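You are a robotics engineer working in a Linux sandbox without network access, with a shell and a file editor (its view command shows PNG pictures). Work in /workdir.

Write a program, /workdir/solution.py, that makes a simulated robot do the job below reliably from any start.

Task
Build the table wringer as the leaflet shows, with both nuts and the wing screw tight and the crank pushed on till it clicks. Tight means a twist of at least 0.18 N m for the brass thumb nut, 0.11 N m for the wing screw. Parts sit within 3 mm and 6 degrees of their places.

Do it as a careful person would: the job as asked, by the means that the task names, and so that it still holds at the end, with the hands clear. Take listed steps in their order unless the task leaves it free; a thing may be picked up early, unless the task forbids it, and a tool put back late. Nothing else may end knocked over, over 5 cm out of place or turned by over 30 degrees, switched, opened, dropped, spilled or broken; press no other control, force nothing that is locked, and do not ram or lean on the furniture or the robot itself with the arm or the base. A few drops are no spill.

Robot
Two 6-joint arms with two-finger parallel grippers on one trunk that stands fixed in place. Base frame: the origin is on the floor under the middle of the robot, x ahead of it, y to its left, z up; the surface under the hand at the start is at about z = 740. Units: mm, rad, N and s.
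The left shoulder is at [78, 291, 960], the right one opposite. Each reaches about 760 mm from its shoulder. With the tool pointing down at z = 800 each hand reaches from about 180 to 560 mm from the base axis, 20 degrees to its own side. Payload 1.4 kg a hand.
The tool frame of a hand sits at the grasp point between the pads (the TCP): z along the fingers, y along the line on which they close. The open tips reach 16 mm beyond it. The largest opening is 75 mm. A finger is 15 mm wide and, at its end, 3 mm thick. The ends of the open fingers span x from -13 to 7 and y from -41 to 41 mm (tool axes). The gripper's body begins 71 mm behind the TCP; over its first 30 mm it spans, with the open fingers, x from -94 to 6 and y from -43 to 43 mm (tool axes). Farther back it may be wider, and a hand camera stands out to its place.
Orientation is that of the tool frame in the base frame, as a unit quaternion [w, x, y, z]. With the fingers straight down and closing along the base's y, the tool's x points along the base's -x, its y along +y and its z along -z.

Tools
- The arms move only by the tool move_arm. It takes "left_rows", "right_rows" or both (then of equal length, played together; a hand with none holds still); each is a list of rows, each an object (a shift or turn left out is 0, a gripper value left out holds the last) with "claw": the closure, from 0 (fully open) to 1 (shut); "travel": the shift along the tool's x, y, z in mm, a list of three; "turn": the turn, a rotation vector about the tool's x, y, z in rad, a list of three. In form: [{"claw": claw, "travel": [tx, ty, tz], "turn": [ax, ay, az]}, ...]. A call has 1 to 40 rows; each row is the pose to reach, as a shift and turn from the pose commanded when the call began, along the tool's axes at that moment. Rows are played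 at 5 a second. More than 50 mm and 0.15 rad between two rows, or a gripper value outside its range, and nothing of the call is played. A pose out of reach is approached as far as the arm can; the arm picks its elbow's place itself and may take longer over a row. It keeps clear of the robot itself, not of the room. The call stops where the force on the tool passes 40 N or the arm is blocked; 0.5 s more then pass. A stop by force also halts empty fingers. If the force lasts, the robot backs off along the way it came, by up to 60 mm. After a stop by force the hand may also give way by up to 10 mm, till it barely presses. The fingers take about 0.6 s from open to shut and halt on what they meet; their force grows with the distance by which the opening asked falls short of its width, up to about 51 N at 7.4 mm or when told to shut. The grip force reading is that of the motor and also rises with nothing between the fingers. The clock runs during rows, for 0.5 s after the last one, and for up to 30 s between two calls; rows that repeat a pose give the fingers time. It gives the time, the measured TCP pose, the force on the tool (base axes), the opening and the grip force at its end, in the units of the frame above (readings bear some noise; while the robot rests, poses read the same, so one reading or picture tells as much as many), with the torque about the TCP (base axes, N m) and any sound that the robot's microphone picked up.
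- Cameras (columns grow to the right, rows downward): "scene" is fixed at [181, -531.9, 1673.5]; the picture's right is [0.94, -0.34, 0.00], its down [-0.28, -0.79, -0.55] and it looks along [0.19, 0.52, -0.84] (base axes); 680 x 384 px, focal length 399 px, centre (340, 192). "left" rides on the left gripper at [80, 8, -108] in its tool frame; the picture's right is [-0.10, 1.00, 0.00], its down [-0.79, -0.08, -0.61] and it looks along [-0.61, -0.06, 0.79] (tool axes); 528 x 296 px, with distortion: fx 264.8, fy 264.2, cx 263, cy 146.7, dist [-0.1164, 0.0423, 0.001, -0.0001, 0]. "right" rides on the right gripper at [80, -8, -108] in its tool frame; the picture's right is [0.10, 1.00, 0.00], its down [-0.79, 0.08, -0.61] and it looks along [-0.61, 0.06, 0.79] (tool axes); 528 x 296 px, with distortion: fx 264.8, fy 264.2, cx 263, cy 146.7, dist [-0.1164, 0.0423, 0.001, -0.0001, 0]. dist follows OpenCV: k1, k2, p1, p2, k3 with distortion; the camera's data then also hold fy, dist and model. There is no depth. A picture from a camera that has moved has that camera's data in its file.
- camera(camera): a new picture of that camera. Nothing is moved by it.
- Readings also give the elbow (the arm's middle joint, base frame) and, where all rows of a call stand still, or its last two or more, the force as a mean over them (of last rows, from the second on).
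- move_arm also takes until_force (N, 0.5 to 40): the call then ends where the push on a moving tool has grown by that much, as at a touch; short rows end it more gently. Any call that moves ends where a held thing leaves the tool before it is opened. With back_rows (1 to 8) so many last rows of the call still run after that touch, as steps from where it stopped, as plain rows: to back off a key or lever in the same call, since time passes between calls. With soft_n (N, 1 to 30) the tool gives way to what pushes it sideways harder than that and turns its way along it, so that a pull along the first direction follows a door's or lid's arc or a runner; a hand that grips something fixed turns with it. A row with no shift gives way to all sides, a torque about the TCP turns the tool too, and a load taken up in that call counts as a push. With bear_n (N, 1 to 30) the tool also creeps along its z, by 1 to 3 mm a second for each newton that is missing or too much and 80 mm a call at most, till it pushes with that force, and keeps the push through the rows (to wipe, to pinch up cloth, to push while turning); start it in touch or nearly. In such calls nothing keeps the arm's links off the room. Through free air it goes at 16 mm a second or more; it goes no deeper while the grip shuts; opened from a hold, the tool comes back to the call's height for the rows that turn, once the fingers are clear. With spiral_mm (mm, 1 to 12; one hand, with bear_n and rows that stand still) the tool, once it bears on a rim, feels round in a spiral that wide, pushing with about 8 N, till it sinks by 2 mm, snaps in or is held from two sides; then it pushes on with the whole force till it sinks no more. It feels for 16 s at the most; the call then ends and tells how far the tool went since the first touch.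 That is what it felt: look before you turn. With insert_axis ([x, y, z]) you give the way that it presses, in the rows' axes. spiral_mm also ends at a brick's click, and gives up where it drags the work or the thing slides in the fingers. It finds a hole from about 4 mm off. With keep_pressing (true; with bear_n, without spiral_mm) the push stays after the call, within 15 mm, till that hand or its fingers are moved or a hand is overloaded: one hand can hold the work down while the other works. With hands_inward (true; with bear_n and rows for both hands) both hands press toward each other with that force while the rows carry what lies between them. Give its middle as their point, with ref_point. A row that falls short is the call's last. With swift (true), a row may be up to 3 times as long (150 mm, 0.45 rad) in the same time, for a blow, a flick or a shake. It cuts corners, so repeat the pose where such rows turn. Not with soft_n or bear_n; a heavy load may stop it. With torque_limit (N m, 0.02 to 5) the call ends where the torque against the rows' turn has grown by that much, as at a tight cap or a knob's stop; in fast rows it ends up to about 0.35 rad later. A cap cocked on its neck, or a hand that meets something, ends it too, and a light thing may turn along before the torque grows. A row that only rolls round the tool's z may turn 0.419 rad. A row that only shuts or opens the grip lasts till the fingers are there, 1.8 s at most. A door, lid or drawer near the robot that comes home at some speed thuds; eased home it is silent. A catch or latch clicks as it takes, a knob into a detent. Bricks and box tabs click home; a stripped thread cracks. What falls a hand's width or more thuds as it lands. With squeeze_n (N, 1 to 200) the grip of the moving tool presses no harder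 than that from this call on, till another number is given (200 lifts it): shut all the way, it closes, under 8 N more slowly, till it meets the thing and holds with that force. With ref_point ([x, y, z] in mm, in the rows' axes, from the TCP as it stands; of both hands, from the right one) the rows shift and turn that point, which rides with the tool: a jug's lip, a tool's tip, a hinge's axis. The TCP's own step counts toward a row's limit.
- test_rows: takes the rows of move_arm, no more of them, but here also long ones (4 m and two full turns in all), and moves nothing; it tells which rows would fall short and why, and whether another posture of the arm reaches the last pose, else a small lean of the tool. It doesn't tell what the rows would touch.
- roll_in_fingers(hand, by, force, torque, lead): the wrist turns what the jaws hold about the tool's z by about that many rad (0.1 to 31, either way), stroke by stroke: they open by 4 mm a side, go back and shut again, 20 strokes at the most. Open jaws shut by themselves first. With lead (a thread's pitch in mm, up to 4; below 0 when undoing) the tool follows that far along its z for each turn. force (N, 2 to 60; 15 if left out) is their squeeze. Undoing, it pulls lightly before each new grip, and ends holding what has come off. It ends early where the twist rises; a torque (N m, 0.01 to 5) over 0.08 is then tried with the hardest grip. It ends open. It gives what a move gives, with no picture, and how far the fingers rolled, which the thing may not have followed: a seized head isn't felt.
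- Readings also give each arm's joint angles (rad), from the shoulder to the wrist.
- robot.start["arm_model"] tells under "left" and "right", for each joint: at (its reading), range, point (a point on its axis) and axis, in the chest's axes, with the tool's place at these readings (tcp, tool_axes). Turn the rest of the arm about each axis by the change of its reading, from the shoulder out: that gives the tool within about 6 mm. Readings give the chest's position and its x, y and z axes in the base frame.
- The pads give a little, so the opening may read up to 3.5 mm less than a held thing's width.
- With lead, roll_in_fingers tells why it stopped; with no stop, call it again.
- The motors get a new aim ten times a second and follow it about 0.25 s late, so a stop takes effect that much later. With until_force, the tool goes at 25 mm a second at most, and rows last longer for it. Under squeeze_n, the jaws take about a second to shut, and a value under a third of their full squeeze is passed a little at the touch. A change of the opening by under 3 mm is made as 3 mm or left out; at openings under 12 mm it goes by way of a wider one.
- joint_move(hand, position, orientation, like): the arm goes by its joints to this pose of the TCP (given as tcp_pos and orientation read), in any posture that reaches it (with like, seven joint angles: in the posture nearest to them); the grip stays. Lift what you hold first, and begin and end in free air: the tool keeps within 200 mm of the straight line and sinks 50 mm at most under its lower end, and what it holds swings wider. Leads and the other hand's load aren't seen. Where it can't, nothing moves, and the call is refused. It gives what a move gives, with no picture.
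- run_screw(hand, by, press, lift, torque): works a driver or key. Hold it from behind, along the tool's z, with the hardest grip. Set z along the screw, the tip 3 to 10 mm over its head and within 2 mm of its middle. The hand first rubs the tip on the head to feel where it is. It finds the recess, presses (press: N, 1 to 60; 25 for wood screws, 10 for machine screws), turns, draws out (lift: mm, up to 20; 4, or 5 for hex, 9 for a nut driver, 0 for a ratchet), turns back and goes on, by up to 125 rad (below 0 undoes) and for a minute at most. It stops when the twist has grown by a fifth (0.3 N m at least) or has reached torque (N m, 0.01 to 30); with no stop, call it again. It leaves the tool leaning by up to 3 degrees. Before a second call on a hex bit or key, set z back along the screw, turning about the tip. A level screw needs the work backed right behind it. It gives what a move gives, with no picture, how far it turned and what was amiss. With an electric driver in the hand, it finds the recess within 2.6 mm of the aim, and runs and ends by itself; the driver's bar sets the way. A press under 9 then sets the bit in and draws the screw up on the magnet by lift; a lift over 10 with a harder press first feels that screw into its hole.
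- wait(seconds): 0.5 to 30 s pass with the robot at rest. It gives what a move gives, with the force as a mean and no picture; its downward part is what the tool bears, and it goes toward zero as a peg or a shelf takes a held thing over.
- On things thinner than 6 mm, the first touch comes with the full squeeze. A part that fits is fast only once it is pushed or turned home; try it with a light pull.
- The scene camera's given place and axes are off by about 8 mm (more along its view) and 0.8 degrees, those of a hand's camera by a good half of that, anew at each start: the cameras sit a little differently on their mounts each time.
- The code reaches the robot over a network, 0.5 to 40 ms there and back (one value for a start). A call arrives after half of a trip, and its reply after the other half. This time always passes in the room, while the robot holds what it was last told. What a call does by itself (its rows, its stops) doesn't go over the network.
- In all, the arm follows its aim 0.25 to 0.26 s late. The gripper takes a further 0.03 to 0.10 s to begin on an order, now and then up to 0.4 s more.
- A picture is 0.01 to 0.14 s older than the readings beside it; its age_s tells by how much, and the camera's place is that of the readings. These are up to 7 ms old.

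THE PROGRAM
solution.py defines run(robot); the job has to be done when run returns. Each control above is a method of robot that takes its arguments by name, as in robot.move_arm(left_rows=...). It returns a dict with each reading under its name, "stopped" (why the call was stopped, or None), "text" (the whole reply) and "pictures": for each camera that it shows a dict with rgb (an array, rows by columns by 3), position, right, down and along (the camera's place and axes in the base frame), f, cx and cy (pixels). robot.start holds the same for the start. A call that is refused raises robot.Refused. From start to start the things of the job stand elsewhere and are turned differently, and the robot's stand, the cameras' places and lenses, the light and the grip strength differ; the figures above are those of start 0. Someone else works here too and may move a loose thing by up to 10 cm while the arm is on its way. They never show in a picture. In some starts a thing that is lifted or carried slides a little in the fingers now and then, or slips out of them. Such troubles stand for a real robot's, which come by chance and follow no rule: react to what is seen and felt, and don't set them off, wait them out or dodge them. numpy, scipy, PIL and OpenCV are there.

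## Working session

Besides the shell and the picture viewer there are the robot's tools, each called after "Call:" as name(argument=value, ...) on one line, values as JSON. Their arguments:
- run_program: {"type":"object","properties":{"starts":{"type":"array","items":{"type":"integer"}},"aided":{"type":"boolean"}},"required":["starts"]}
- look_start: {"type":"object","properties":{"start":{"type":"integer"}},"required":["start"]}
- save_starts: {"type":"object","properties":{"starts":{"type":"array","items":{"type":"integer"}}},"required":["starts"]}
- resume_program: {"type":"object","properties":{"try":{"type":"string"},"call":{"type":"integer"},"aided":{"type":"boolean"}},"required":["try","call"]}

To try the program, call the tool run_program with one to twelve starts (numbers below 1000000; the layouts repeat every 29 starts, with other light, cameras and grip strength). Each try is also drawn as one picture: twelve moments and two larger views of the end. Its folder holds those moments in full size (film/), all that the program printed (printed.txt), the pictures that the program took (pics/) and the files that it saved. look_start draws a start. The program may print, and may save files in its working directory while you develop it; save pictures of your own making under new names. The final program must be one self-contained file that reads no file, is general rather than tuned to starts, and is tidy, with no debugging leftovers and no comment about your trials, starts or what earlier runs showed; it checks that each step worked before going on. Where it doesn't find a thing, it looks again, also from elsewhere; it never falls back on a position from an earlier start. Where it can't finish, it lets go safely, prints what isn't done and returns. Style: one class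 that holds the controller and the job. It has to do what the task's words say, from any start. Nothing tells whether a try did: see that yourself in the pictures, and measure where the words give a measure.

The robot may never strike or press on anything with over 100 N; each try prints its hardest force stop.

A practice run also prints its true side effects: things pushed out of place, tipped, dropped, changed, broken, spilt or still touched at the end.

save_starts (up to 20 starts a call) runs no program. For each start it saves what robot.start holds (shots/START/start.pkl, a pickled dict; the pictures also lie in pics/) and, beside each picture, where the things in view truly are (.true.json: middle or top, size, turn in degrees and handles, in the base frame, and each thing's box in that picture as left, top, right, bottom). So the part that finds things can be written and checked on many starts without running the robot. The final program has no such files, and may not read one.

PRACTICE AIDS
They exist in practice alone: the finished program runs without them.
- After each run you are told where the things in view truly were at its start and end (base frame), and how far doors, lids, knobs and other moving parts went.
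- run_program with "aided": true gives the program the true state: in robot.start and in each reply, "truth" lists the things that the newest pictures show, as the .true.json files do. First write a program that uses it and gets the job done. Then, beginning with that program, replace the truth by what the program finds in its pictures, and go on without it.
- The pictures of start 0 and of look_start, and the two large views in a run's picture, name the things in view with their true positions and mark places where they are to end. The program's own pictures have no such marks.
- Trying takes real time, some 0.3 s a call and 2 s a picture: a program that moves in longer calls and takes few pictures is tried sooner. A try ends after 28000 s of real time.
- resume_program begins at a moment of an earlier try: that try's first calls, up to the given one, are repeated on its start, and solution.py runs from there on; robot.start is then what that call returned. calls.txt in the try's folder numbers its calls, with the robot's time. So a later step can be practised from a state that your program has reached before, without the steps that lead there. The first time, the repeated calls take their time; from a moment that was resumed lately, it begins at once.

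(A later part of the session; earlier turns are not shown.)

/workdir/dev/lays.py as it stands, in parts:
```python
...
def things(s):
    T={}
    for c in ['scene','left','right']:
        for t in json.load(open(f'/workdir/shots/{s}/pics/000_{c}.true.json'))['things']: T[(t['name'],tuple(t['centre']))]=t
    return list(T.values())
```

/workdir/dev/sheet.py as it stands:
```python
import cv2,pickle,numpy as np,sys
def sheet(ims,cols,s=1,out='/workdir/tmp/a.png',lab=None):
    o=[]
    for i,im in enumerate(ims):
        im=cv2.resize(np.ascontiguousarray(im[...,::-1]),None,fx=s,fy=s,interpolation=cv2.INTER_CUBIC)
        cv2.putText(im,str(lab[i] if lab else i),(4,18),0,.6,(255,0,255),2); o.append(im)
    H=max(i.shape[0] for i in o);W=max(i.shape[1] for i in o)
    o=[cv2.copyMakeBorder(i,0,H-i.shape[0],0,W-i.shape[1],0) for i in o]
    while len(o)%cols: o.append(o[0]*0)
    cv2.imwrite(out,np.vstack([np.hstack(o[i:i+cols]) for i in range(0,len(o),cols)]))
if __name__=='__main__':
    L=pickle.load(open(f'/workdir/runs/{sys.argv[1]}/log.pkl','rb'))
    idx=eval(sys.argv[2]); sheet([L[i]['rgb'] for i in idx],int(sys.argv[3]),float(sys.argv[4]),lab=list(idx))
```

```bash
cd /workdir; cat src/g_filter.py src/h_find.py; cat dev/off.py dev/det.py
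```

```text
class Wringer:
    """The controller of both arms, and the job."""

    # -- what is known: the errors of the arms and the places of the things --------------------

    def add_thing(self, kind, pose, spread=(8.0, 0.1)):
        thing = Record(kind=kind, model=SHAPES[kind], pose=pose, slot=len(self.cov), hand=None,
                       seat=None, lost=False)
        self.cov = np.pad(self.cov, (0, 3))
        self.things.append(thing)
        self.doubt(thing, *spread)
        return thing

    def doubt(self, thing, mm, rad):
        """Keeps the thing's pose as a guess that is only this good."""
        slot = slice(thing.slot, thing.slot + 3)
        self.cov[slot] = self.cov[:, slot] = 0
        self.cov[slot, slot] = np.diag([mm ** 2, mm ** 2, rad ** 2])

    def forget_local(self, hand, q):
        """The local part of an arm's error holds only near the posture where it was seen."""
        keep = np.exp(-norm(q - self.seen_at[hand]) / 0.5)
        self.seen_at[hand] = q
        rows = np.arange(len(self.cov))[self.arm_slot[hand]][LOCAL]
        self.errors[hand][LOCAL] *= keep
        self.cov[rows] *= keep
        self.cov[:, rows] *= keep
        self.cov[rows, rows] += (1 - keep ** 2) * ARM_SPREAD[LOCAL] ** 2

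    def eye(self, pic):
        return true_tool(pic.hand, pic.q, self.errors[pic.hand]) @ self.mount[pic.hand]

    def expect(self, pic, thing):
        """The thing's pose in the camera's axes, and its derivative by the filter's state."""
        self.forget_local(pic.hand, pic.q)
        nudges = 1e-3 * ARM_SPREAD
        errors = self.errors[pic.hand] + np.r_[[0 * nudges], np.diag(nudges)]
        T = inv(true_tool(pic.hand, pic.q, errors) @ self.mount[pic.hand]) @ thing.pose
        H = np.zeros((6, len(self.cov)))
        H[:, self.arm_slot[pic.hand]] = untwist(inv(T[0]) @ T[1:]).T / nudges
        H[:3, thing.slot:thing.slot + 2] = thing.pose[:2, :3].T
        H[3:, thing.slot + 2] = thing.pose[2, :3]
        return T[0], H

    def occluders(self, pic, thing):
        back = inv(self.eye(pic))
        others = [(o.model, back @ o.pose) for o in self.things
                  if o is not thing and not o.hand and not o.lost]
        load = self.load[pic.hand]
        if load and load is not thing:
            others.append((load.model, inv(self.mount[pic.hand]) @ load.held))
        return others

    def measure(self, pic, thing, start=None, least=0.55):
        """Fits a resting thing in a picture; a good fit goes into the filter."""
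        expected, H = self.expect(pic, thing)
        sight = inv(expected)[:3, 3] - thing.model.middle
        floor = np.diag([0.12 ** 2] * 3 + [(0.08 * DEG) ** 2] * 3)
        floor[:3, :3] += np.outer(sight, sight) * 0.003 ** 2
        spread = H @ self.cov @ H.T + floor
        blur = np.sqrt(np.trace(spread[:3, :3]) + np.trace(spread[3:, 3:]) * thing.model.radius ** 2 / 3)
        reach = np.clip(1.5 * blur * pic.focal[0] / norm(sight), 3, 10 if start is None else 6)
        reaches = [r for r in (reach, 0.55 * reach) if r > 2.5] + [2.5]
        fit = fit_edges(pic, thing.model, expected, spread, self.occluders(pic, thing), start, reaches)
        miss = untwist(inv(expected) @ fit.T)
        fit.surprise = miss @ np.linalg.solve(spread, miss)
        fit.good = fit.share >= least and fit.count >= 12 and fit.surprise < 60
        if fit.good:
            damp = np.linalg.inv(2 * np.eye(6) + fit.info @ floor)
            info, pull = damp @ fit.info, damp @ (fit.info + np.linalg.inv(spread)) @ miss
            gain = self.cov @ H.T @ np.linalg.inv(np.eye(6) + info @ (spread - floor))
            self.cov -= gain @ info @ H @ self.cov
            self.cov = (self.cov + self.cov.T) / 2
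            self.correct(gain @ pull)
        return fit

    def correct(self, change):
        for hand in HANDS:
            self.errors[hand] += change[self.arm_slot[hand]]
        for thing in self.things:
            dx, dy, turn = change[thing.slot:thing.slot + 3]
            thing.pose = shift(dx, dy, 0) @ about(thing.pose[:3, 3], spin("z", turn)) @ thing.pose

    # -- finding things by their colours and shapes ---------------------------------------------

    def on_level(self, pic, pixels, z):
        """The points at height z that pixels show."""
        eye = self.eye(pic)
        rays = ray(pic, pixels) @ eye[:3, :3].T
        return eye[:3, 3] + rays * (z - eye[2, 3]) / np.minimum(rays[..., 2:], -1e-3)

    def free_pixels(self, pic, but=None):
        """The pixels that neither the hand nor a known thing explains."""
        if pic.odds is None:
            coarse = np.stack(np.meshgrid(*(np.arange(4, n, 8) for n in pic.size)), -1)
            points = self.on_level(pic, coarse, TABLE)
            inside = (abs(points[..., 0] - 470) < 230) & (abs(points[..., 1]) < 560)
            ground = cv2.resize(inside.astype("u1"), tuple(pic.size), interpolation=cv2.INTER_NEAREST)
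            pic.odds = colour_odds(pic, (ground > 0) & ~pic.hidden)
        taken = np.zeros(pic.hidden.shape, "u1")
        for model, T in self.occluders(pic, but):
            if but is None or norm(apply(T, model.middle)) < norm(
                    apply(inv(self.eye(pic)) @ but.pose, but.model.middle)) + 30:
                image, origin = paint(pic, model, T)
                taken |= cut_out((image >= 0).astype("u1"), -origin, taken.shape)
        return (~pic.hidden & (cv2.dilate(taken, np.ones((3, 3))) == 0)).astype("f4")

    def slide(self, pic, free, kind, poses, window):
        """The best of some poses, moved along the table to where the thing's colours are."""
        model, eye = SHAPES[kind], self.eye(pic)
        matches = [match_colours(pic, free, model, inv(eye) @ pose, window) for pose in poses]
        best = int(np.argmax([m.gain for m in matches]))
        match, middle = matches[best], apply(poses[best], model.middle)
        target = self.on_level(pic, project(pic, apply(match.T, model.middle)), middle[2])
        match.pose = shift(target - middle) @ poses[best]
        return match

    def guesses(self, pic, free, kind, tried):
        """Poses at which a thing of this kind may lie, from the patches of its colour."""
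        model, folds, eye = SHAPES[kind], FOLDS.get(kind, 2), self.eye(pic)
        lying = LYING.get(kind, np.eye(4))
        middle = apply(lying, model.middle)
        stuff = "hole" if kind == "collar" else model.stuffs[0]
        mask = ((pic.odds[stuff] > 0.3) & (free > 0)).astype("u1")
        if kind != "collar":
            mask = cv2.morphologyEx(mask, cv2.MORPH_CLOSE, np.ones((3 if model.radius < 200 else 15,) * 2))
        _, _, stats, centres = cv2.connectedComponentsWithStats(mask)
        for area, centre in zip(stats[1:, cv2.CC_STAT_AREA], centres[1:]):
            point = self.on_level(pic, centre, TABLE + 0.6 * middle[2])
            if area < 6 or not (110 < point[0] < 900 and abs(point[1]) < 760):
                continue
            place = shift(point[0], point[1], TABLE)
            image, _ = paint(pic, model, inv(eye) @ place @ shift(-middle * (1, 1, 0)) @ lying)
            ratio = area / max((model.stuffs[image] == stuff).sum(), 1)
            if not 0.2 < ratio < (8 if kind == "collar" else 3) or any(
                    norm(point[:2] - old) < 0.35 * model.radius for old in tried):
                continue
            step = np.clip(10 / model.radius, 10 * DEG, 20 * DEG)
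            yaws = np.arange(0, 2 * np.pi / folds - 0.01, step) if folds else np.zeros(1)
            if kind == "leaflet":
                yaws = np.arange(-2, 3) * step
            scale = pic.focal[0] / norm(point - eye[:3, 3])
            match = self.slide(pic, free, kind, place @ spin("z", yaws) @ shift(-middle * (1, 1, 0))
                               @ lying, int(0.6 * model.radius * scale) + 3)
            for turns in ((-0.5, 0, 0.5), (-0.25, 0, 0.25)) if folds else ():
                poses = about(apply(match.pose, model.middle), spin("z", np.multiply(turns, step)))
                match = self.slide(pic, free, kind, poses @ match.pose, 6)
            if match.colour > (0 if kind == "collar" else 0.25) and match.sight > 0.3:
                if match.sight > 0.85:
                    tried.append(point[:2])
                yield match.pose

    def judge(self, kind, pose, views):
        """How well a thing at this pose agrees with all pictures, and a bettered pose."""
        model, merits, weights, poses = SHAPES[kind], [], [], []
        for pic, free in views:
            back = inv(self.eye(pic))
            middle = apply(back @ pose, model.middle)
            if middle[2] < 50 or (abs(project(pic, middle) - pic.centre) > pic.centre + 60).any():
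                continue
            scale = pic.focal[0] / norm(middle)
            match = self.slide(pic, free, kind, [pose], int(8 * scale) + 2)
            if match.sight < (0.7 if model.radius < 40 else 0.3):
                continue
            R = pose[:3, :3]
            spread = np.zeros((6, 6))
            spread[:3, :3] = R.T @ np.diag([9, 9, 0.5]) @ R
            spread[3:, 3:] = R.T @ np.diag([3e-5, 3e-5, 0.01]) @ R
            fit = fit_edges(pic, model, back @ match.pose, spread, self.occluders(pic, None),
                            reaches=(2.5,) if model.radius < 40 else (5, 2.5))
            merits.append(fit.share + 0.3 * min(match.colour + 0.6 * (kind == "collar"), 1.3))
            weights.append((scale * match.sight) ** 3)
            turn = yaw_of(inv(back) @ fit.T @ inv(pose))
            centre = apply(inv(back) @ fit.T, model.middle)
            poses.append(shift((centre - apply(pose, model.middle)) * (1, 1, 0))
                         @ about(apply(pose, model.middle), spin("z", turn)) @ pose)
        if not merits:
            return 0, pose
        best = np.argmax(np.multiply(merits, weights))
        return (np.dot(merits, weights) + 0.6 * 0.03) / (sum(weights) + 0.03), poses[best]

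    def find(self, wanted, pics):
        """Looks for things ({kind: number}) in pictures; gives (kind, pose) of those it finds."""
        views = [(pic, self.free_pixels(pic)) for pic in pics]
        rated = []
        for kind in wanted:
            tried, judged = [], []
            for pose in [pose for view in views for pose in self.guesses(*view, kind, tried)]:
                if not any(self.same(kind, pose, old, 6, 0.15) for old in judged):
                    judged.append(pose)
                    rated.append((*self.judge(kind, pose, views), kind))
        found = []
        self.rated = rated
        for merit, pose, kind in sorted(rated, key=lambda r: -r[0]):
            middle = apply(pose, SHAPES[kind].middle)
            others = found + [(t.kind, t.pose) for t in self.things if not (t.hand or t.lost)]
            crowded = any(distance(SHAPES[k], apply(inv(T), [middle]))[0] < 7
                          or (k == kind and norm(middle - apply(T, SHAPES[k].middle)) < 25)
                          for k, T in others if k != "cradle" or "roller" not in kind)
            if merit > (0.85 if SHAPES[kind].radius < 60 else 0.7) and not crowded and sum(k == kind for k, _ in found) < wanted[kind]:
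                found.append((kind, pose))
        return found

    @staticmethod
    def same(kind, A, B, mm, rad):
        folds = FOLDS.get(kind, 2)
        turn = wrap(yaw_of(A @ inv(B)), 2 * np.pi / folds) if folds else 0
        return norm(A[:3, 3] - B[:3, 3]) < mm and abs(turn) < rad

    def locate(self, pic, thing, least=0.55):
        """Measures a thing; where its place in the picture is unsure, its colours lead the way."""
        expected, H = self.expect(pic, thing)
        middle = apply(expected, thing.model.middle)
        if middle[2] < 30 or not in_view(pic, apply(expected, thing.model.points[::5])).any():
            return Record(good=False, count=0, share=0)
        sigma = np.sqrt(np.trace(H[:3] @ self.cov @ H[:3].T)) * pic.focal[0] / norm(middle)
        start = None
        if sigma > 3:
            free, start = self.free_pixels(pic, thing), expected
            for window in (int(min(2.5 * sigma, 70)), 6):
                start = match_colours(pic, free, thing.model, start, window).T
        return self.measure(pic, thing, start, least)

"""offline helpers"""
import sys,pickle,glob,time,json; sys.path.insert(0,'/workdir/dev')
exec(''.join(open(f).read() for f in sorted(glob.glob('/workdir/src/[a-h]_*.py'))))
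from sheet import sheet
np.set_printoptions(suppress=True,precision=2,linewidth=200)
def qpose(r,h):
    w,x,y,z=r[h+'_orientation']; T=shift(r[h+'_tcp_pos']); T[:3,:3]=Rotation.from_quat([x,y,z,w]).as_matrix(); return T
def offline(L,fing=None):
    s=Wringer(); s.things=[]; s.cov=np.diag(np.tile(ARM_SPREAD**2,2)); n=len(ARM_SPREAD)
    s.arm_slot={'left':slice(0,n),'right':slice(n,2*n)}; s.errors={h:ARM_USUAL.copy() for h in HANDS}; s.seen_at={h:np.zeros(6) for h in HANDS}; s.load={h:None for h in HANDS}; s.mount={}; s.given={}
    P=[]
    for h in HANDS:
        S=[p for p in L if p['cam']==h]
        m=np.array([inv(qpose(p['read'],h))@picture(p).given for p in S]); s.given[h]=m[0]@twist(np.median(untwist(inv(m[0])@m),0))
        s.mount[h],q=fit_mount(h,[(picture(p),p['read'][h+'_width']) for p in S[:8]])
    for p in L:
        if p['cam']=='scene': P.append(None); continue
        h=p['cam']; pic=picture(p); pic.hand=h; pic.q=inverse(h,pic.given@inv(s.given[h]))[0]; pic.hidden=hand_mask(pic,s.mount[h],p['read'][h+'_width']); pic.tag=p['tag']; pic.raw=p; P.append(pic)
    return s,P
def draw(pic,items,s=3,box=None,gam=.7,mask=False):
    im=(255*(pic.rgb/255.)**gam).astype('u1')
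    if mask: im[cv2.morphologyEx(pic.hidden.astype('u1'),cv2.MORPH_GRADIENT,np.ones((2,2)))>0]=(0,255,0)
    im=cv2.resize(im,None,fx=s,fy=s,interpolation=cv2.INTER_CUBIC)
    for i,(M,T) in enumerate(items):
        E=visible_edges(pic,M,T,[o for j,o in enumerate(items) if j!=i])
        for u in E.pixels: cv2.circle(im,tuple((((u+.5)*s-.5)*16).astype(int)),int(5*s),(255,0,255) if i%2==0 else (0,255,255),-1,cv2.LINE_AA,4)
    if box is not None: im=im[int(max(box[1],0)*s):int(box[3]*s),int(max(box[0],0)*s):int(box[2]*s)]
    return im
def crop(pic,M,T,size=330,others=()):
    u=project(pic,apply(T,M.corners)); a=np.clip(u.min(0)-8,0,[510,280]); b=np.clip(u.max(0)+8,a+10,[528,296]); im=draw(pic,[(M,T),*others],4,(*a,*b)); s=size/max(im.shape[:2]); return cv2.resize(im,None,fx=s,fy=s,interpolation=cv2.INTER_AREA)
from off import *
NAMES={'wringer frame':'frame','drip pan':'pan','bronze bearing':'bearing','pressure block':'block','leaf spring':'spring','top beam':'beam','steel collar':'collar','feed board':'board','cloth guide':'guide','brass thumb nut':'nut','wing screw':'screw'}
GROUPS=[{'leaflet':1},{'beam':1,'pan':1,'wooden roller':1,'spring':1},{'top roller':1},{'board':2,'crank':1},{'holder':1,'screw':1,'block':2,'bearing':2,'nut':2,'guide':2,'collar':2}]
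def survey(s,P,v=False):
    t=time.time()
    G=[]
    for pic in P:
        free=s.free_pixels(pic)
        for pose in s.guesses(pic,free,'frame',[]): G.append((s.slide(pic,free,'frame',[pose],4).gain,pose))
    F=s.add_thing('frame',max(G,key=lambda g:g[0])[1],(25,.12))
    for rnd in range(2):
      for pic in sorted(P,key=lambda p:-(p.odds['green']>1).sum()):
        if not getattr(pic,'done',0):
            f=s.locate(pic,F,.6); pic.done=f.good
            if v: print(pic.hand[0],round(f.share,2),int(f.count),f.good,end=' | ')
    if v: print('t',time.time()-t)
    for g in GROUPS:
        for k,pose in s.find(g,P):
            th=s.add_thing(k,pose,(6,.08))
            for pic in P: s.locate(pic,th,.7)
            if k=='top roller':
                w=[x for x in s.things if x.kind=='wooden roller'][0]; c=(w.pose[:3,3]+th.pose[:3,3])/2; s.add_thing('cradle',flat(c[0],c[1],yaw_of(w.pose)),(2,.01))
        if v: print('t',round(time.time()-t,1),[(k,round(m,2),p[:2,3].round().tolist()) for m,p,k in sorted(s.rated,key=lambda r:-r[0])[:22]])
    return time.time()-t
if __name__=='__main__':
  ims=[]
  for st in sys.argv[1].split(','):
    L=pickle.load(open(glob.glob(f'/workdir/runs/015_start{st}')[0]+'/log.pkl','rb')); s,P=offline(L); P=[p for p in P if p and p.tag=='survey']
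    dt=survey(s,P,len(sys.argv)>2)
    TR={(t['name'],tuple(t['centre'])) for p in L for t in p['truth'] or []}; o=''
    A=[(apply(t.pose,t.model.middle)[:2],np.array(c[:2])) for n,c in TR for t in s.things if t.kind==NAMES.get(n,n) and t.kind in('frame','beam','spring','wooden roller','board') and norm(apply(t.pose,t.model.middle)[:2]-c[:2])<40]
    a,b=[np.array([x[i] for x in A])@[1,1j] for i in(0,1)]; r=((a-a.mean())*np.conj(b-b.mean())).sum(); r/=abs(r)
    TR={(n,(z.real,z.imag)) for n,c in TR for z in [np.round((c[0]+1j*c[1]-b.mean())*r+a.mean())] if n not in('leaflet','screw stand','roller rest')}
    for n,c in TR:
        k=NAMES.get(n,n); d=[norm(apply(t.pose,t.model.middle)[:2]-c[:2]) for t in s.things if t.kind==k]
        if not d or min(d)>3: o+=f' {k}:{min(d) if d else -1:.0f}'
    print(st,len(s.things),'t',round(dt),o,[k for g in GROUPS for k in g if sum(t.kind==k for t in s.things)<g[k]])
    ims+=[draw(p,[(t.model,inv(s.eye(p))@t.pose) for t in s.things],2) for p in (P[0],P[1],P[10],P[11])]
  sheet(ims[:8],2,.9)
```

```bash
cd /workdir; cat solution.py; ls runs; ls start0 start0/pics shots | head -50; cat dev/sheet.py dev/lays.py
```

```text
import sys; sys.path.insert(0,'/workdir/dev')
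from kin import *
def both(c,T,claw=None):
    n=1; D={}
    for h,(p,R) in T.items():
        p0,R0=c.cmd[h]; D[h]=(R0.T@(np.array(p)-p0),rv(R0.T@R)); n=max(n,int(np.ceil(np.linalg.norm(D[h][0])/48)),int(np.ceil(np.linalg.norm(D[h][1])/.14))); c.cmd[h]=(np.array(p,float),R)
    k={h+'_rows':[{'travel':list(map(float,d*i/n)),'turn':list(map(float,w*i/n)),**({} if claw is None else {'claw':claw})} for i in list(range(1,n+1))+[n,n]] for h,(d,w) in D.items()}
    c.last=c.r.move_arm(**k)
    if 'reach' in c.last['text'] or c.last['stopped']: print(c.last['text'][:200])
def P(h,x,y,z,yaw,a): s=SIDE[h]; return [x,y*s,z],Rz(np.radians(yaw*s))@Ry(-np.radians(a))@DOWN
def run(robot):
    c=C(robot)
    both(c,{h:P(h,240,480,1020,20,3) for h in SIDE}); c.pic('scene')
    for w in (75,50,25,5,75):
        both(c,dict(c.cmd),1-w/75)
        if w<75:
            for h in SIDE: c.pic(h,'fing')
    I=[(240,130,1020,-20,3),(330,120,1060,-15,15),(420,130,1100,-10,30)]; O=[(240,480,1020,20,3),(330,480,1060,15,15),(420,450,1100,10,30)]
    for l,r in list(zip(I,O))+list(zip(O,I))[::-1]:
        both(c,{'left':P('left',*l),'right':P('right',*r)})
        for h in SIDE: c.pic(h,'survey')
    c.save()
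003_start1
004_start0
005_start21
006_start21
006_start6
007_start21
008_start21
009_start8
010_start8
011_start21
012_start21
013_start21
014_start8
015_start29
015_start31
015_start32
015_start33
015_start37
015_start38
015_start40
015_start41
015_start42
015_start46
015_start49
015_start57
shots:
0
1
10
11
12
13
14
15
16
17
18
19
2
20
21
22
23
24
25
26
27
28
3
4
5
6
7
8
9

start0:
pics

start0/pics:
000_left.json
000_left.png
000_right.json
000_right.png
000_scene.json
000_scene.png
import cv2,pickle,numpy as np,sys
def sheet(ims,cols,s=1,out='/workdir/tmp/a.png',lab=None):
    o=[]
    for i,im in enumerate(ims):
        im=cv2.resize(np.ascontiguousarray(im[...,::-1]),None,fx=s,fy=s,interpolation=cv2.INTER_CUBIC)
        cv2.putText(im,str(lab[i] if lab else i),(4,18),0,.6,(255,0,255),2); o.append(im)
    H=max(i.shape[0] for i in o);W=max(i.shape[1] for i in o)
    o=[cv2.copyMakeBorder(i,0,H-i.shape[0],0,W-i.shape[1],0) for i in o]
    while len(o)%cols: o.append(o[0]*0)
    cv2.imwrite(out,np.vstack([np.hstack(o[i:i+cols]) for i in range(0,len(o),cols)]))
if __name__=='__main__':
    L=pickle.load(open(f'/workdir/runs/{sys.argv[1]}/log.pkl','rb'))
    idx=eval(sys.argv[2]); sheet([L[i]['rgb'] for i in idx],int(sys.argv[3]),float(sys.argv[4]),lab=list(idx))
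import json,pickle,numpy as np
def things(s):
    T={}
    for c in ['scene','left','right']:
        for t in json.load(open(f'/workdir/shots/{s}/pics/000_{c}.true.json'))['things']: T[(t['name'],tuple(t['centre']))]=t
    return list(T.values())
```

View /workdir/start0/pics/000_scene.png

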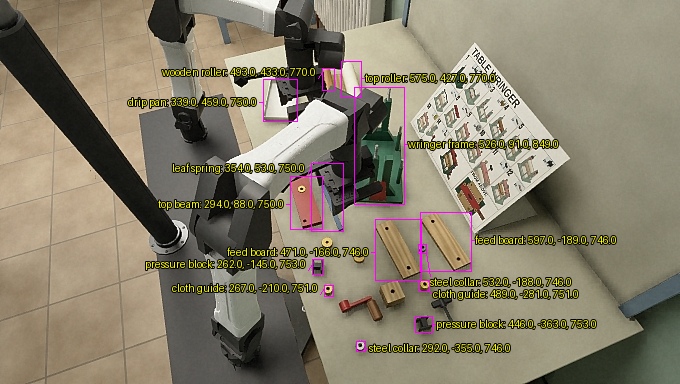

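```bash
cd /workdir; cat dev/kin.py; cat dev/top.py | head -40; cat dev/feas.py; python3 -c "
import sys; sys.path.insert(0,'dev')
from lays import *
for t in things(21): print(t)
"
```

```text
import numpy as np, time, pickle
from scipy.spatial.transform import Rotation as Rot
np.set_printoptions(suppress=True,precision=2,linewidth=200)
def quat2R(q): return Rot.from_quat([q[1],q[2],q[3],q[0]]).as_matrix()
def R2quat(R):
    q=Rot.from_matrix(R).as_quat(); return [float(q[3]),float(q[0]),float(q[1]),float(q[2])]
def Rx(a): c,s=np.cos(a),np.sin(a); return np.array([[1,0,0],[0,c,-s],[0,s,c]])
def Ry(a): c,s=np.cos(a),np.sin(a); return np.array([[c,0,s],[0,1,0],[-s,0,c]])
def Rz(a): c,s=np.cos(a),np.sin(a); return np.array([[c,-s,0],[s,c,0],[0,0,1]])
def rv(R): return Rot.from_matrix(R).as_rotvec()
def ex(w): return Rot.from_rotvec(w).as_matrix()
def unit(v): return np.asarray(v,float)/np.linalg.norm(v)
DOWN=np.diag([-1.,1,-1]); SIDE={'left':1,'right':-1}; TOOL=np.array([-44,0,-166.3])
def base(h): return np.array([60,300.*SIDE[h],960])
def th_of(h,q):
    s=SIDE[h]; return np.array([-s*q[0],q[1],q[3],q[4],s*(q[5]-np.pi/2),s*q[6]])
def q_of(h,t):
    s=SIDE[h]; return [float(x) for x in (-s*t[0],t[1],0,t[2],t[3],s*t[4]+np.pi/2,s*t[5])]
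def fk(h,t):
    A=Rz(t[0]); S=Ry(t[1]+t[2]+t[3]-np.pi); W=Rx(t[4])@Rz(t[5])
    p=base(h)+A@(np.array([20,0,0])+Ry(t[1])@[0,0,264]+Ry(t[1]+t[2]-np.pi/2)@[245,0,60]+S@(np.array([0,0,-74])+W@TOOL))
    return p,A@S@W@DOWN
L1,L2,OFF=264.,np.hypot(245,60),np.arctan2(60,245)
def ik(h,p,R):
    """joint vector and margin (rad, <0: out of reach)"""
    M=R@DOWN; W=np.asarray(p)-M@TOOL-base(h); psi=np.arctan2(W[1],W[0]); N=Rz(-psi)@M
    f6=-np.arcsin(np.clip(N[1,2],-1,1)); sg=np.arctan2(N[0,2],N[2,2]); f7=np.arctan2(N[1,0],N[1,1])
    x=np.hypot(W[0],W[1])-20+74*np.sin(sg); z=W[2]+74*np.cos(sg); d=np.hypot(x,z)
    c=(d*d-L1*L1-L2*L2)/(2*L1*L2); e=np.arccos(np.clip(c,-1,1))
    q2=np.arctan2(x,z)-np.arctan2(L2*np.sin(e),L1+L2*np.cos(e)); q4=e+OFF; q5=sg+np.pi-q2-q4
    t=np.array([psi,q2,q4,q5,f6,f7])
    m=min(1.536-abs(q5),1.536-abs(f6),2.059-abs(f7),q2+1.536,2.059-q2,3.054-q4,(L1+L2-d)/100,2.5-abs(psi))
    return t,m
CAMP={'left':np.array([80,8,-108.]),'right':np.array([80,-8,-107.2])}
class C:
    def __init__(s,robot):
        s.r=robot; s.last=robot.start; s.log=[]
        s.cmd={h:s.pose(h) for h in('left','right')}
    def pose(s,h): return np.array(s.last[h+'_tcp_pos'],float),quat2R(s.last[h+'_orientation'])
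    def jm(s,h,p,R,v=True):
        t,m=ik(h,p,R)
        try: s.last=s.r.joint_move(hand=h,position=[float(x) for x in p],orientation=R2quat(R),like=q_of(h,t))
        except s.r.Refused as e:
            print('refused',h,p,m,e); return False
        s.cmd[h]=(np.array(p,float),R)
        if v: print('jm',h,np.array(p),round(m,2),s.pose(h)[0]-p,np.degrees(rv(s.pose(h)[1]@R.T)),s.last['stopped'],s.last['time'])
        return True
    def go(s,h,p,R=None,claw=None,step=40,hold=1,v=True,**k):
        p0,R0=s.cmd[h]; R=R0 if R is None else R; d=R0.T@(np.array(p)-p0); w=rv(R0.T@R)
        n=int(max(1,np.ceil(np.linalg.norm(d)/step),np.ceil(np.linalg.norm(w)/.12)))
        rows=[{'travel':list(map(float,d*i/n)),'turn':list(map(float,w*i/n))} for i in list(range(1,n+1))+[n]*hold]
        if claw is not None:
            for r in rows: r['claw']=claw
        s.last=s.r.move_arm(**{h+'_rows':rows},**k); s.cmd[h]=(np.array(p,float),R)
        if v: print('go',h,np.array(p),round(ik(h,p,R)[1],2),s.pose(h)[0]-p,np.degrees(rv(s.pose(h)[1]@R.T)),s.last[h+'_force'],s.last[h+'_width'],s.last['stopped'],s.last['time'])
    def pic(s,cam,tag=''):
        r=s.r.camera(camera=cam); p=dict(r['pictures'][cam]); p['cam']=cam; p['tag']=tag; p['truth']=r.get('truth')
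        p['read']={k:v for k,v in s.last.items() if k not in('pictures','text','truth','arm_model')}
        s.log.append(p); return p
    def save(s): pickle.dump(s.log,open('log.pkl','wb'))
HAND=np.array([(0,41,16),(0,-41,16),(-45,50,-30),(-45,-50,-30),(-94,50,-71),(-94,-50,-71),(10,50,-71),(10,-50,-71),(-44,0,-71),(95,0,-95),(45,0,-100),(-44,0,-120),(-44,0,-170),(-44,0,-240)],float)
def view(h,P,d,dirn,F,rng,look=.42,N=1500):
    """tool pose that sees P from distance d, as near as can be along dirn; F=(x,y,yaw) of frame"""
    best=None; lk=np.array([-np.sin(look),0,np.cos(look)]); dirn=unit(dirn)
    for i in range(N):
        R=Rz(rng.uniform(-1.5,1.5))@Ry(-rng.uniform(-.3,1.6))@Rx(rng.uniform(-.8,.8))@Rz(rng.uniform(-1.8,1.8))@DOWN
        s=-(R@lk)@dirn
        if best is not None and s>best[0]: continue
        p=P-R@(lk*d)-R@CAMP[h]; t,m=ik(h,p,R)
        if m<.15: continue
        pts=HAND@R.T+p
        if pts[:,2].min()<768 or np.any((pts[:,0]<190)&(pts[:,2]>800)) or (pts[:,0]>F[0]+170).any(): continue
        l=(pts-[F[0],F[1],740])@Rz(F[2])
        if np.any((abs(l[:,0])<150)&(abs(l[:,1])<95)&(l[:,2]<140))or np.any((abs(l[:,0])<150)&(abs(l[:,0])>50)&(abs(l[:,1])<70)&(l[:,2]<250)): continue
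        best=(s,p,R)
    return best
def safe(c,h,p,R):
    p0,R0=c.cmd[h]
    def up(p,R):
        for z in np.arange(max(p[2],1040),p[2]-1,-10):
            if ik(h,[p[0],p[1],z],R)[1]>.05: return [p[0],p[1],z]
        return p
    c.go(h,up(p0,R0),v=False); c.jm(h,up(p,R),R,v=False); c.go(h,p,R,v=False,hold=2)
from vis import *
from lays import things
from sheet import sheet
import sys
def top(s,k=2.6):
    st=pickle.load(open(f'/workdir/shots/{s}/start.pkl','rb')); pic=Pic(st['pictures']['scene'])
    xs=np.arange(900,50,-k); ys=np.arange(780,-680,-k); Y,X=np.meshgrid(ys,xs); P=np.stack([X,Y,0*X+745],-1)
    uv=pic.px(app(inv(pic.T),P)); im=cv2.remap(pic.rgb,uv[...,0].astype('f4'),uv[...,1].astype('f4'),cv2.INTER_CUBIC).copy()
    U=lambda p:(int((780-p[1])/k),int((900-p[0])/k))
    for t in things(s):
        a=np.radians(t['yaw']); w=t['size'][:2]
        if t['tilt']>45: w=[44,t['size'][2]]
        c=np.array([U(np.array(t['centre'])+Rz(a)@[i*w[0]/2,j*w[1]/2,0]) for i,j in((1,1),(1,-1),(-1,-1),(-1,1))]); cv2.polylines(im,[c],True,(0,0,255),1)
    for y in(300,-300): cv2.circle(im,U((60,y)),int(400/k),(255,0,0),1)
    return im
if __name__=='__main__':
    L=eval(sys.argv[1]); sheet([top(s) for s in L],3,1.1,lab=list(L))
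from kin import *
from lays import things
def ikv(h,p,R):
    M=R@DOWN; W=p-M@TOOL-base(h); psi=np.arctan2(W[...,1],W[...,0]); c,s=np.cos(psi),np.sin(psi)
    N0=c[...,None]*M[...,0,:]+s[...,None]*M[...,1,:]; N1=-s[...,None]*M[...,0,:]+c[...,None]*M[...,1,:]; N2=M[...,2,:]
    f6=-np.arcsin(np.clip(N1[...,2],-1,1)); sg=np.arctan2(N0[...,2],N2[...,2]); f7=np.arctan2(N1[...,0],N1[...,1])
    x=np.hypot(W[...,0],W[...,1])-20+74*np.sin(sg); z=W[...,2]+74*np.cos(sg); d=np.hypot(x,z)
    e=np.arccos(np.clip((d*d-L1*L1-L2*L2)/(2*L1*L2),-1,1)); q2=np.arctan2(x,z)-np.arctan2(L2*np.sin(e),L1+L2*np.cos(e)); q4=e+OFF; q5=sg+np.pi-q2-q4
    return np.min([1.536-abs(q5),1.536-abs(f6),2.059-abs(f7),q2+1.536,2.059-q2,3.054-q4,(L1+L2-d)/200],0)
def need(h,P,yaws,thr=.08,b=(0,)):
    for a in sorted(np.arange(-40,51,5),key=abs):
        R=np.array([Rz(y)@Rx(np.radians(bb))@Ry(-np.radians(a))@DOWN for y in yaws for bb in b])
        if ikv(h,np.array(P),R).max()>thr: return int(a)
    return None
if __name__=='__main__':
  for s in range(29):
    T=things(s); f=[t for t in T if t['name']=='wringer frame'][0]; a=np.radians(f['yaw']); F=Rz(a); c=np.r_[f['centre'][:2],740]+5*F[:,0]
    Y=[a,a+np.pi]; X=[a+np.pi/2,a-np.pi/2]; A=np.arange(24)*np.pi/12; o=''
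    for n,p,y in(('beam',(0,0,237),Y),('spr',(0,0,200),Y),('brdF',(0,-57,135),Y),('brdB',(0,57,115),Y),('b-',(-100,0,195),X),('b+',(100,0,195),X),('n-',(-100,16,235),A),('n+',(100,-16,235),A),('wing',(0,0,255),A)):
        r=[need(h,c+F@p,y) for h in SIDE]; o+=f" {n} "+'/'.join('--' if x is None else str(x) for x in r).ljust(7)
    print(str(s).rjust(2),o)
{'name': 'wringer frame', 'centre': [419.0, 57.0, 849.0], 'size': [242.0, 140.0, 218.0], 'yaw': -91.0, 'tilt': 0, 'foot_top_z': [740.0, 958.0], 'box': [278, 95, 463, 258]}
{'name': 'drip pan', 'centre': [268.0, 479.0, 750.0], 'size': [178.0, 100.0, 20.0], 'yaw': -177.0, 'tilt': 0, 'foot_top_z': [740.0, 760.0]}
{'name': 'bronze bearing', 'centre': [446.0, 225.0, 751.0], 'size': [25.0, 28.0, 22.0], 'yaw': -62.0, 'tilt': 0, 'foot_top_z': [740.0, 762.0], 'box': [428, 149, 439, 167]}
{'name': 'pressure block', 'centre': [318.0, -142.0, 753.0], 'size': [25.0, 28.0, 26.0], 'yaw': -71.0, 'tilt': 0, 'foot_top_z': [740.0, 766.0], 'box': [231, 62, 253, 89]}
{'name': 'bronze bearing', 'centre': [587.0, 146.0, 751.0], 'size': [25.0, 28.0, 22.0], 'yaw': -21.0, 'tilt': 0, 'foot_top_z': [740.0, 762.0]}
{'name': 'pressure block', 'centre': [235.0, -387.0, 753.0], 'size': [25.0, 28.0, 26.0], 'yaw': -5.0, 'tilt': 0, 'foot_top_z': [740.0, 766.0], 'box': [52, -5, 85, 16]}
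{'name': 'wooden roller', 'centre': [421.0, 444.0, 770.0], 'size': [44.0, 44.0, 253.0], 'yaw': -3.0, 'tilt': 90, 'foot_top_z': [747.0, 793.0], 'box': [485, 149, 532, 176]}
{'name': 'top roller', 'centre': [503.0, 449.0, 770.0], 'size': [44.0, 44.0, 232.0], 'yaw': 177.0, 'tilt': 90, 'foot_top_z': [747.0, 793.0], 'box': [467, 180, 532, 209]}
{'name': 'leaf spring', 'centre': [294.0, 130.0, 750.0], 'size': [236.0, 12.0, 21.0], 'yaw': -90.0, 'tilt': 0, 'foot_top_z': [740.0, 761.0], 'box': [343, 63, 485, 92]}
{'name': 'top beam', 'centre': [234.0, 245.0, 750.0], 'size': [228.0, 54.0, 20.0], 'yaw': -95.0, 'tilt': 0, 'foot_top_z': [740.0, 760.0], 'box': [424, 12, 531, 78]}
{'name': 'steel collar', 'centre': [421.0, -321.0, 746.0], 'size': [20.0, 19.0, 12.0], 'yaw': -27.0, 'tilt': 0, 'foot_top_z': [740.0, 752.0], 'box': [131, 114, 145, 127]}
{'name': 'feed board', 'centre': [420.0, -165.0, 746.0], 'size': [160.0, 50.0, 12.0], 'yaw': -88.0, 'tilt': 0, 'foot_top_z': [740.0, 752.0], 'box': [179, 110, 274, 144]}
{'name': 'cloth guide', 'centre': [506.0, -299.0, 751.0], 'size': [21.0, 20.0, 22.0], 'yaw': -73.0, 'tilt': 0, 'foot_top_z': [740.0, 762.0]}
{'name': 'steel collar', 'centre': [188.0, -5.0, 746.0], 'size': [20.0, 19.0, 12.0], 'yaw': 85.0, 'tilt': 0, 'foot_top_z': [740.0, 752.0], 'box': [344, -9, 362, 1]}
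{'name': 'feed board', 'centre': [547.0, -410.0, 746.0], 'size': [160.0, 50.0, 12.0], 'yaw': -127.0, 'tilt': 0, 'foot_top_z': [740.0, 752.0], 'box': [65, 139, 128, 184]}
{'name': 'cloth guide', 'centre': [575.0, 2.0, 751.0], 'size': [21.0, 20.0, 22.0], 'yaw': -126.0, 'tilt': 0, 'foot_top_z': [740.0, 762.0]}
```

```bash
cd /workdir/dev; python3 top.py "range(0,12)"; cp ../tmp/a.png ../tmp/b.png; python3 top.py "range(12,24)"; python3 -c "
from lays import *
for s in range(29):
    T=things(s); f=[t for t in T if t['name']=='wringer frame'][0]; w=[t for t in T if t['name']=='wooden roller']
    print(s,f['centre'][:2],f['yaw'],[(t['centre'][:2],t['yaw']) for t in w])
"
```

```text
0 [526.0, 91.0] 67.0 [([493.0, 433.0], -11.0)]
1 [414.0, -19.0] -81.0 [([447.0, 258.0], 21.0)]
2 [517.0, 167.0] 163.0 [([562.0, 425.0], 6.0)]
3 [526.0, 74.0] 171.0 [([537.0, 392.0], 5.0)]
4 [571.0, 16.0] -105.0 [([532.0, 307.0], 1.0)]
5 [497.0, 169.0] 92.0 [([498.0, 497.0], -8.0)]
6 [402.0, 94.0] 91.0 [([411.0, 412.0], -9.0)]
7 [465.0, 65.0] -68.0 [([434.0, 364.0], 0.0)]
8 [570.0, 263.0] 98.0 [([481.0, 576.0], -17.0)]
9 [516.0, 275.0] 175.0 [([480.0, 604.0], 3.0)]
10 [435.0, 138.0] -89.0 [([412.0, 487.0], -6.0)]
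11 [574.0, 25.0] 84.0 [([526.0, 330.0], 27.0)]
12 [573.0, -86.0] -97.0 [([561.0, 220.0], -18.0)]
13 [617.0, 158.0] 76.0 [([535.0, 457.0], -5.0)]
14 [464.0, 67.0] -90.0 [([475.0, 389.0], 3.0)]
15 [516.0, 183.0] -22.0 [([535.0, 462.0], 23.0)]
16 [538.0, 175.0] 103.0 [([503.0, 469.0], 3.0)]
17 [568.0, 230.0] 156.0 [([561.0, 536.0], 1.0)]
18 [473.0, 93.0] 146.0 [([474.0, 363.0], -5.0)]
19 [506.0, 104.0] 111.0 [([437.0, 460.0], -19.0)]
20 [542.0, -82.0] 85.0 [([491.0, 284.0], 0.0)]
21 [419.0, 57.0] -91.0 [([421.0, 444.0], -3.0)]
22 [520.0, 52.0] -91.0 [([574.0, 350.0], -9.0)]
23 [489.0, 284.0] -77.0 [([452.0, 607.0], -11.0)]
24 [564.0, 81.0] 84.0 [([489.0, 374.0], -9.0)]
25 [465.0, 2.0] 87.0 [([412.0, 388.0], 0.0)]
26 [475.0, 155.0] -90.0 [([501.0, 515.0], -13.0)]
27 [475.0, 11.0] -94.0 [([445.0, 307.0], -7.0)]
28 [532.0, 84.0] -95.0 [([535.0, 385.0], -7.0)]
```

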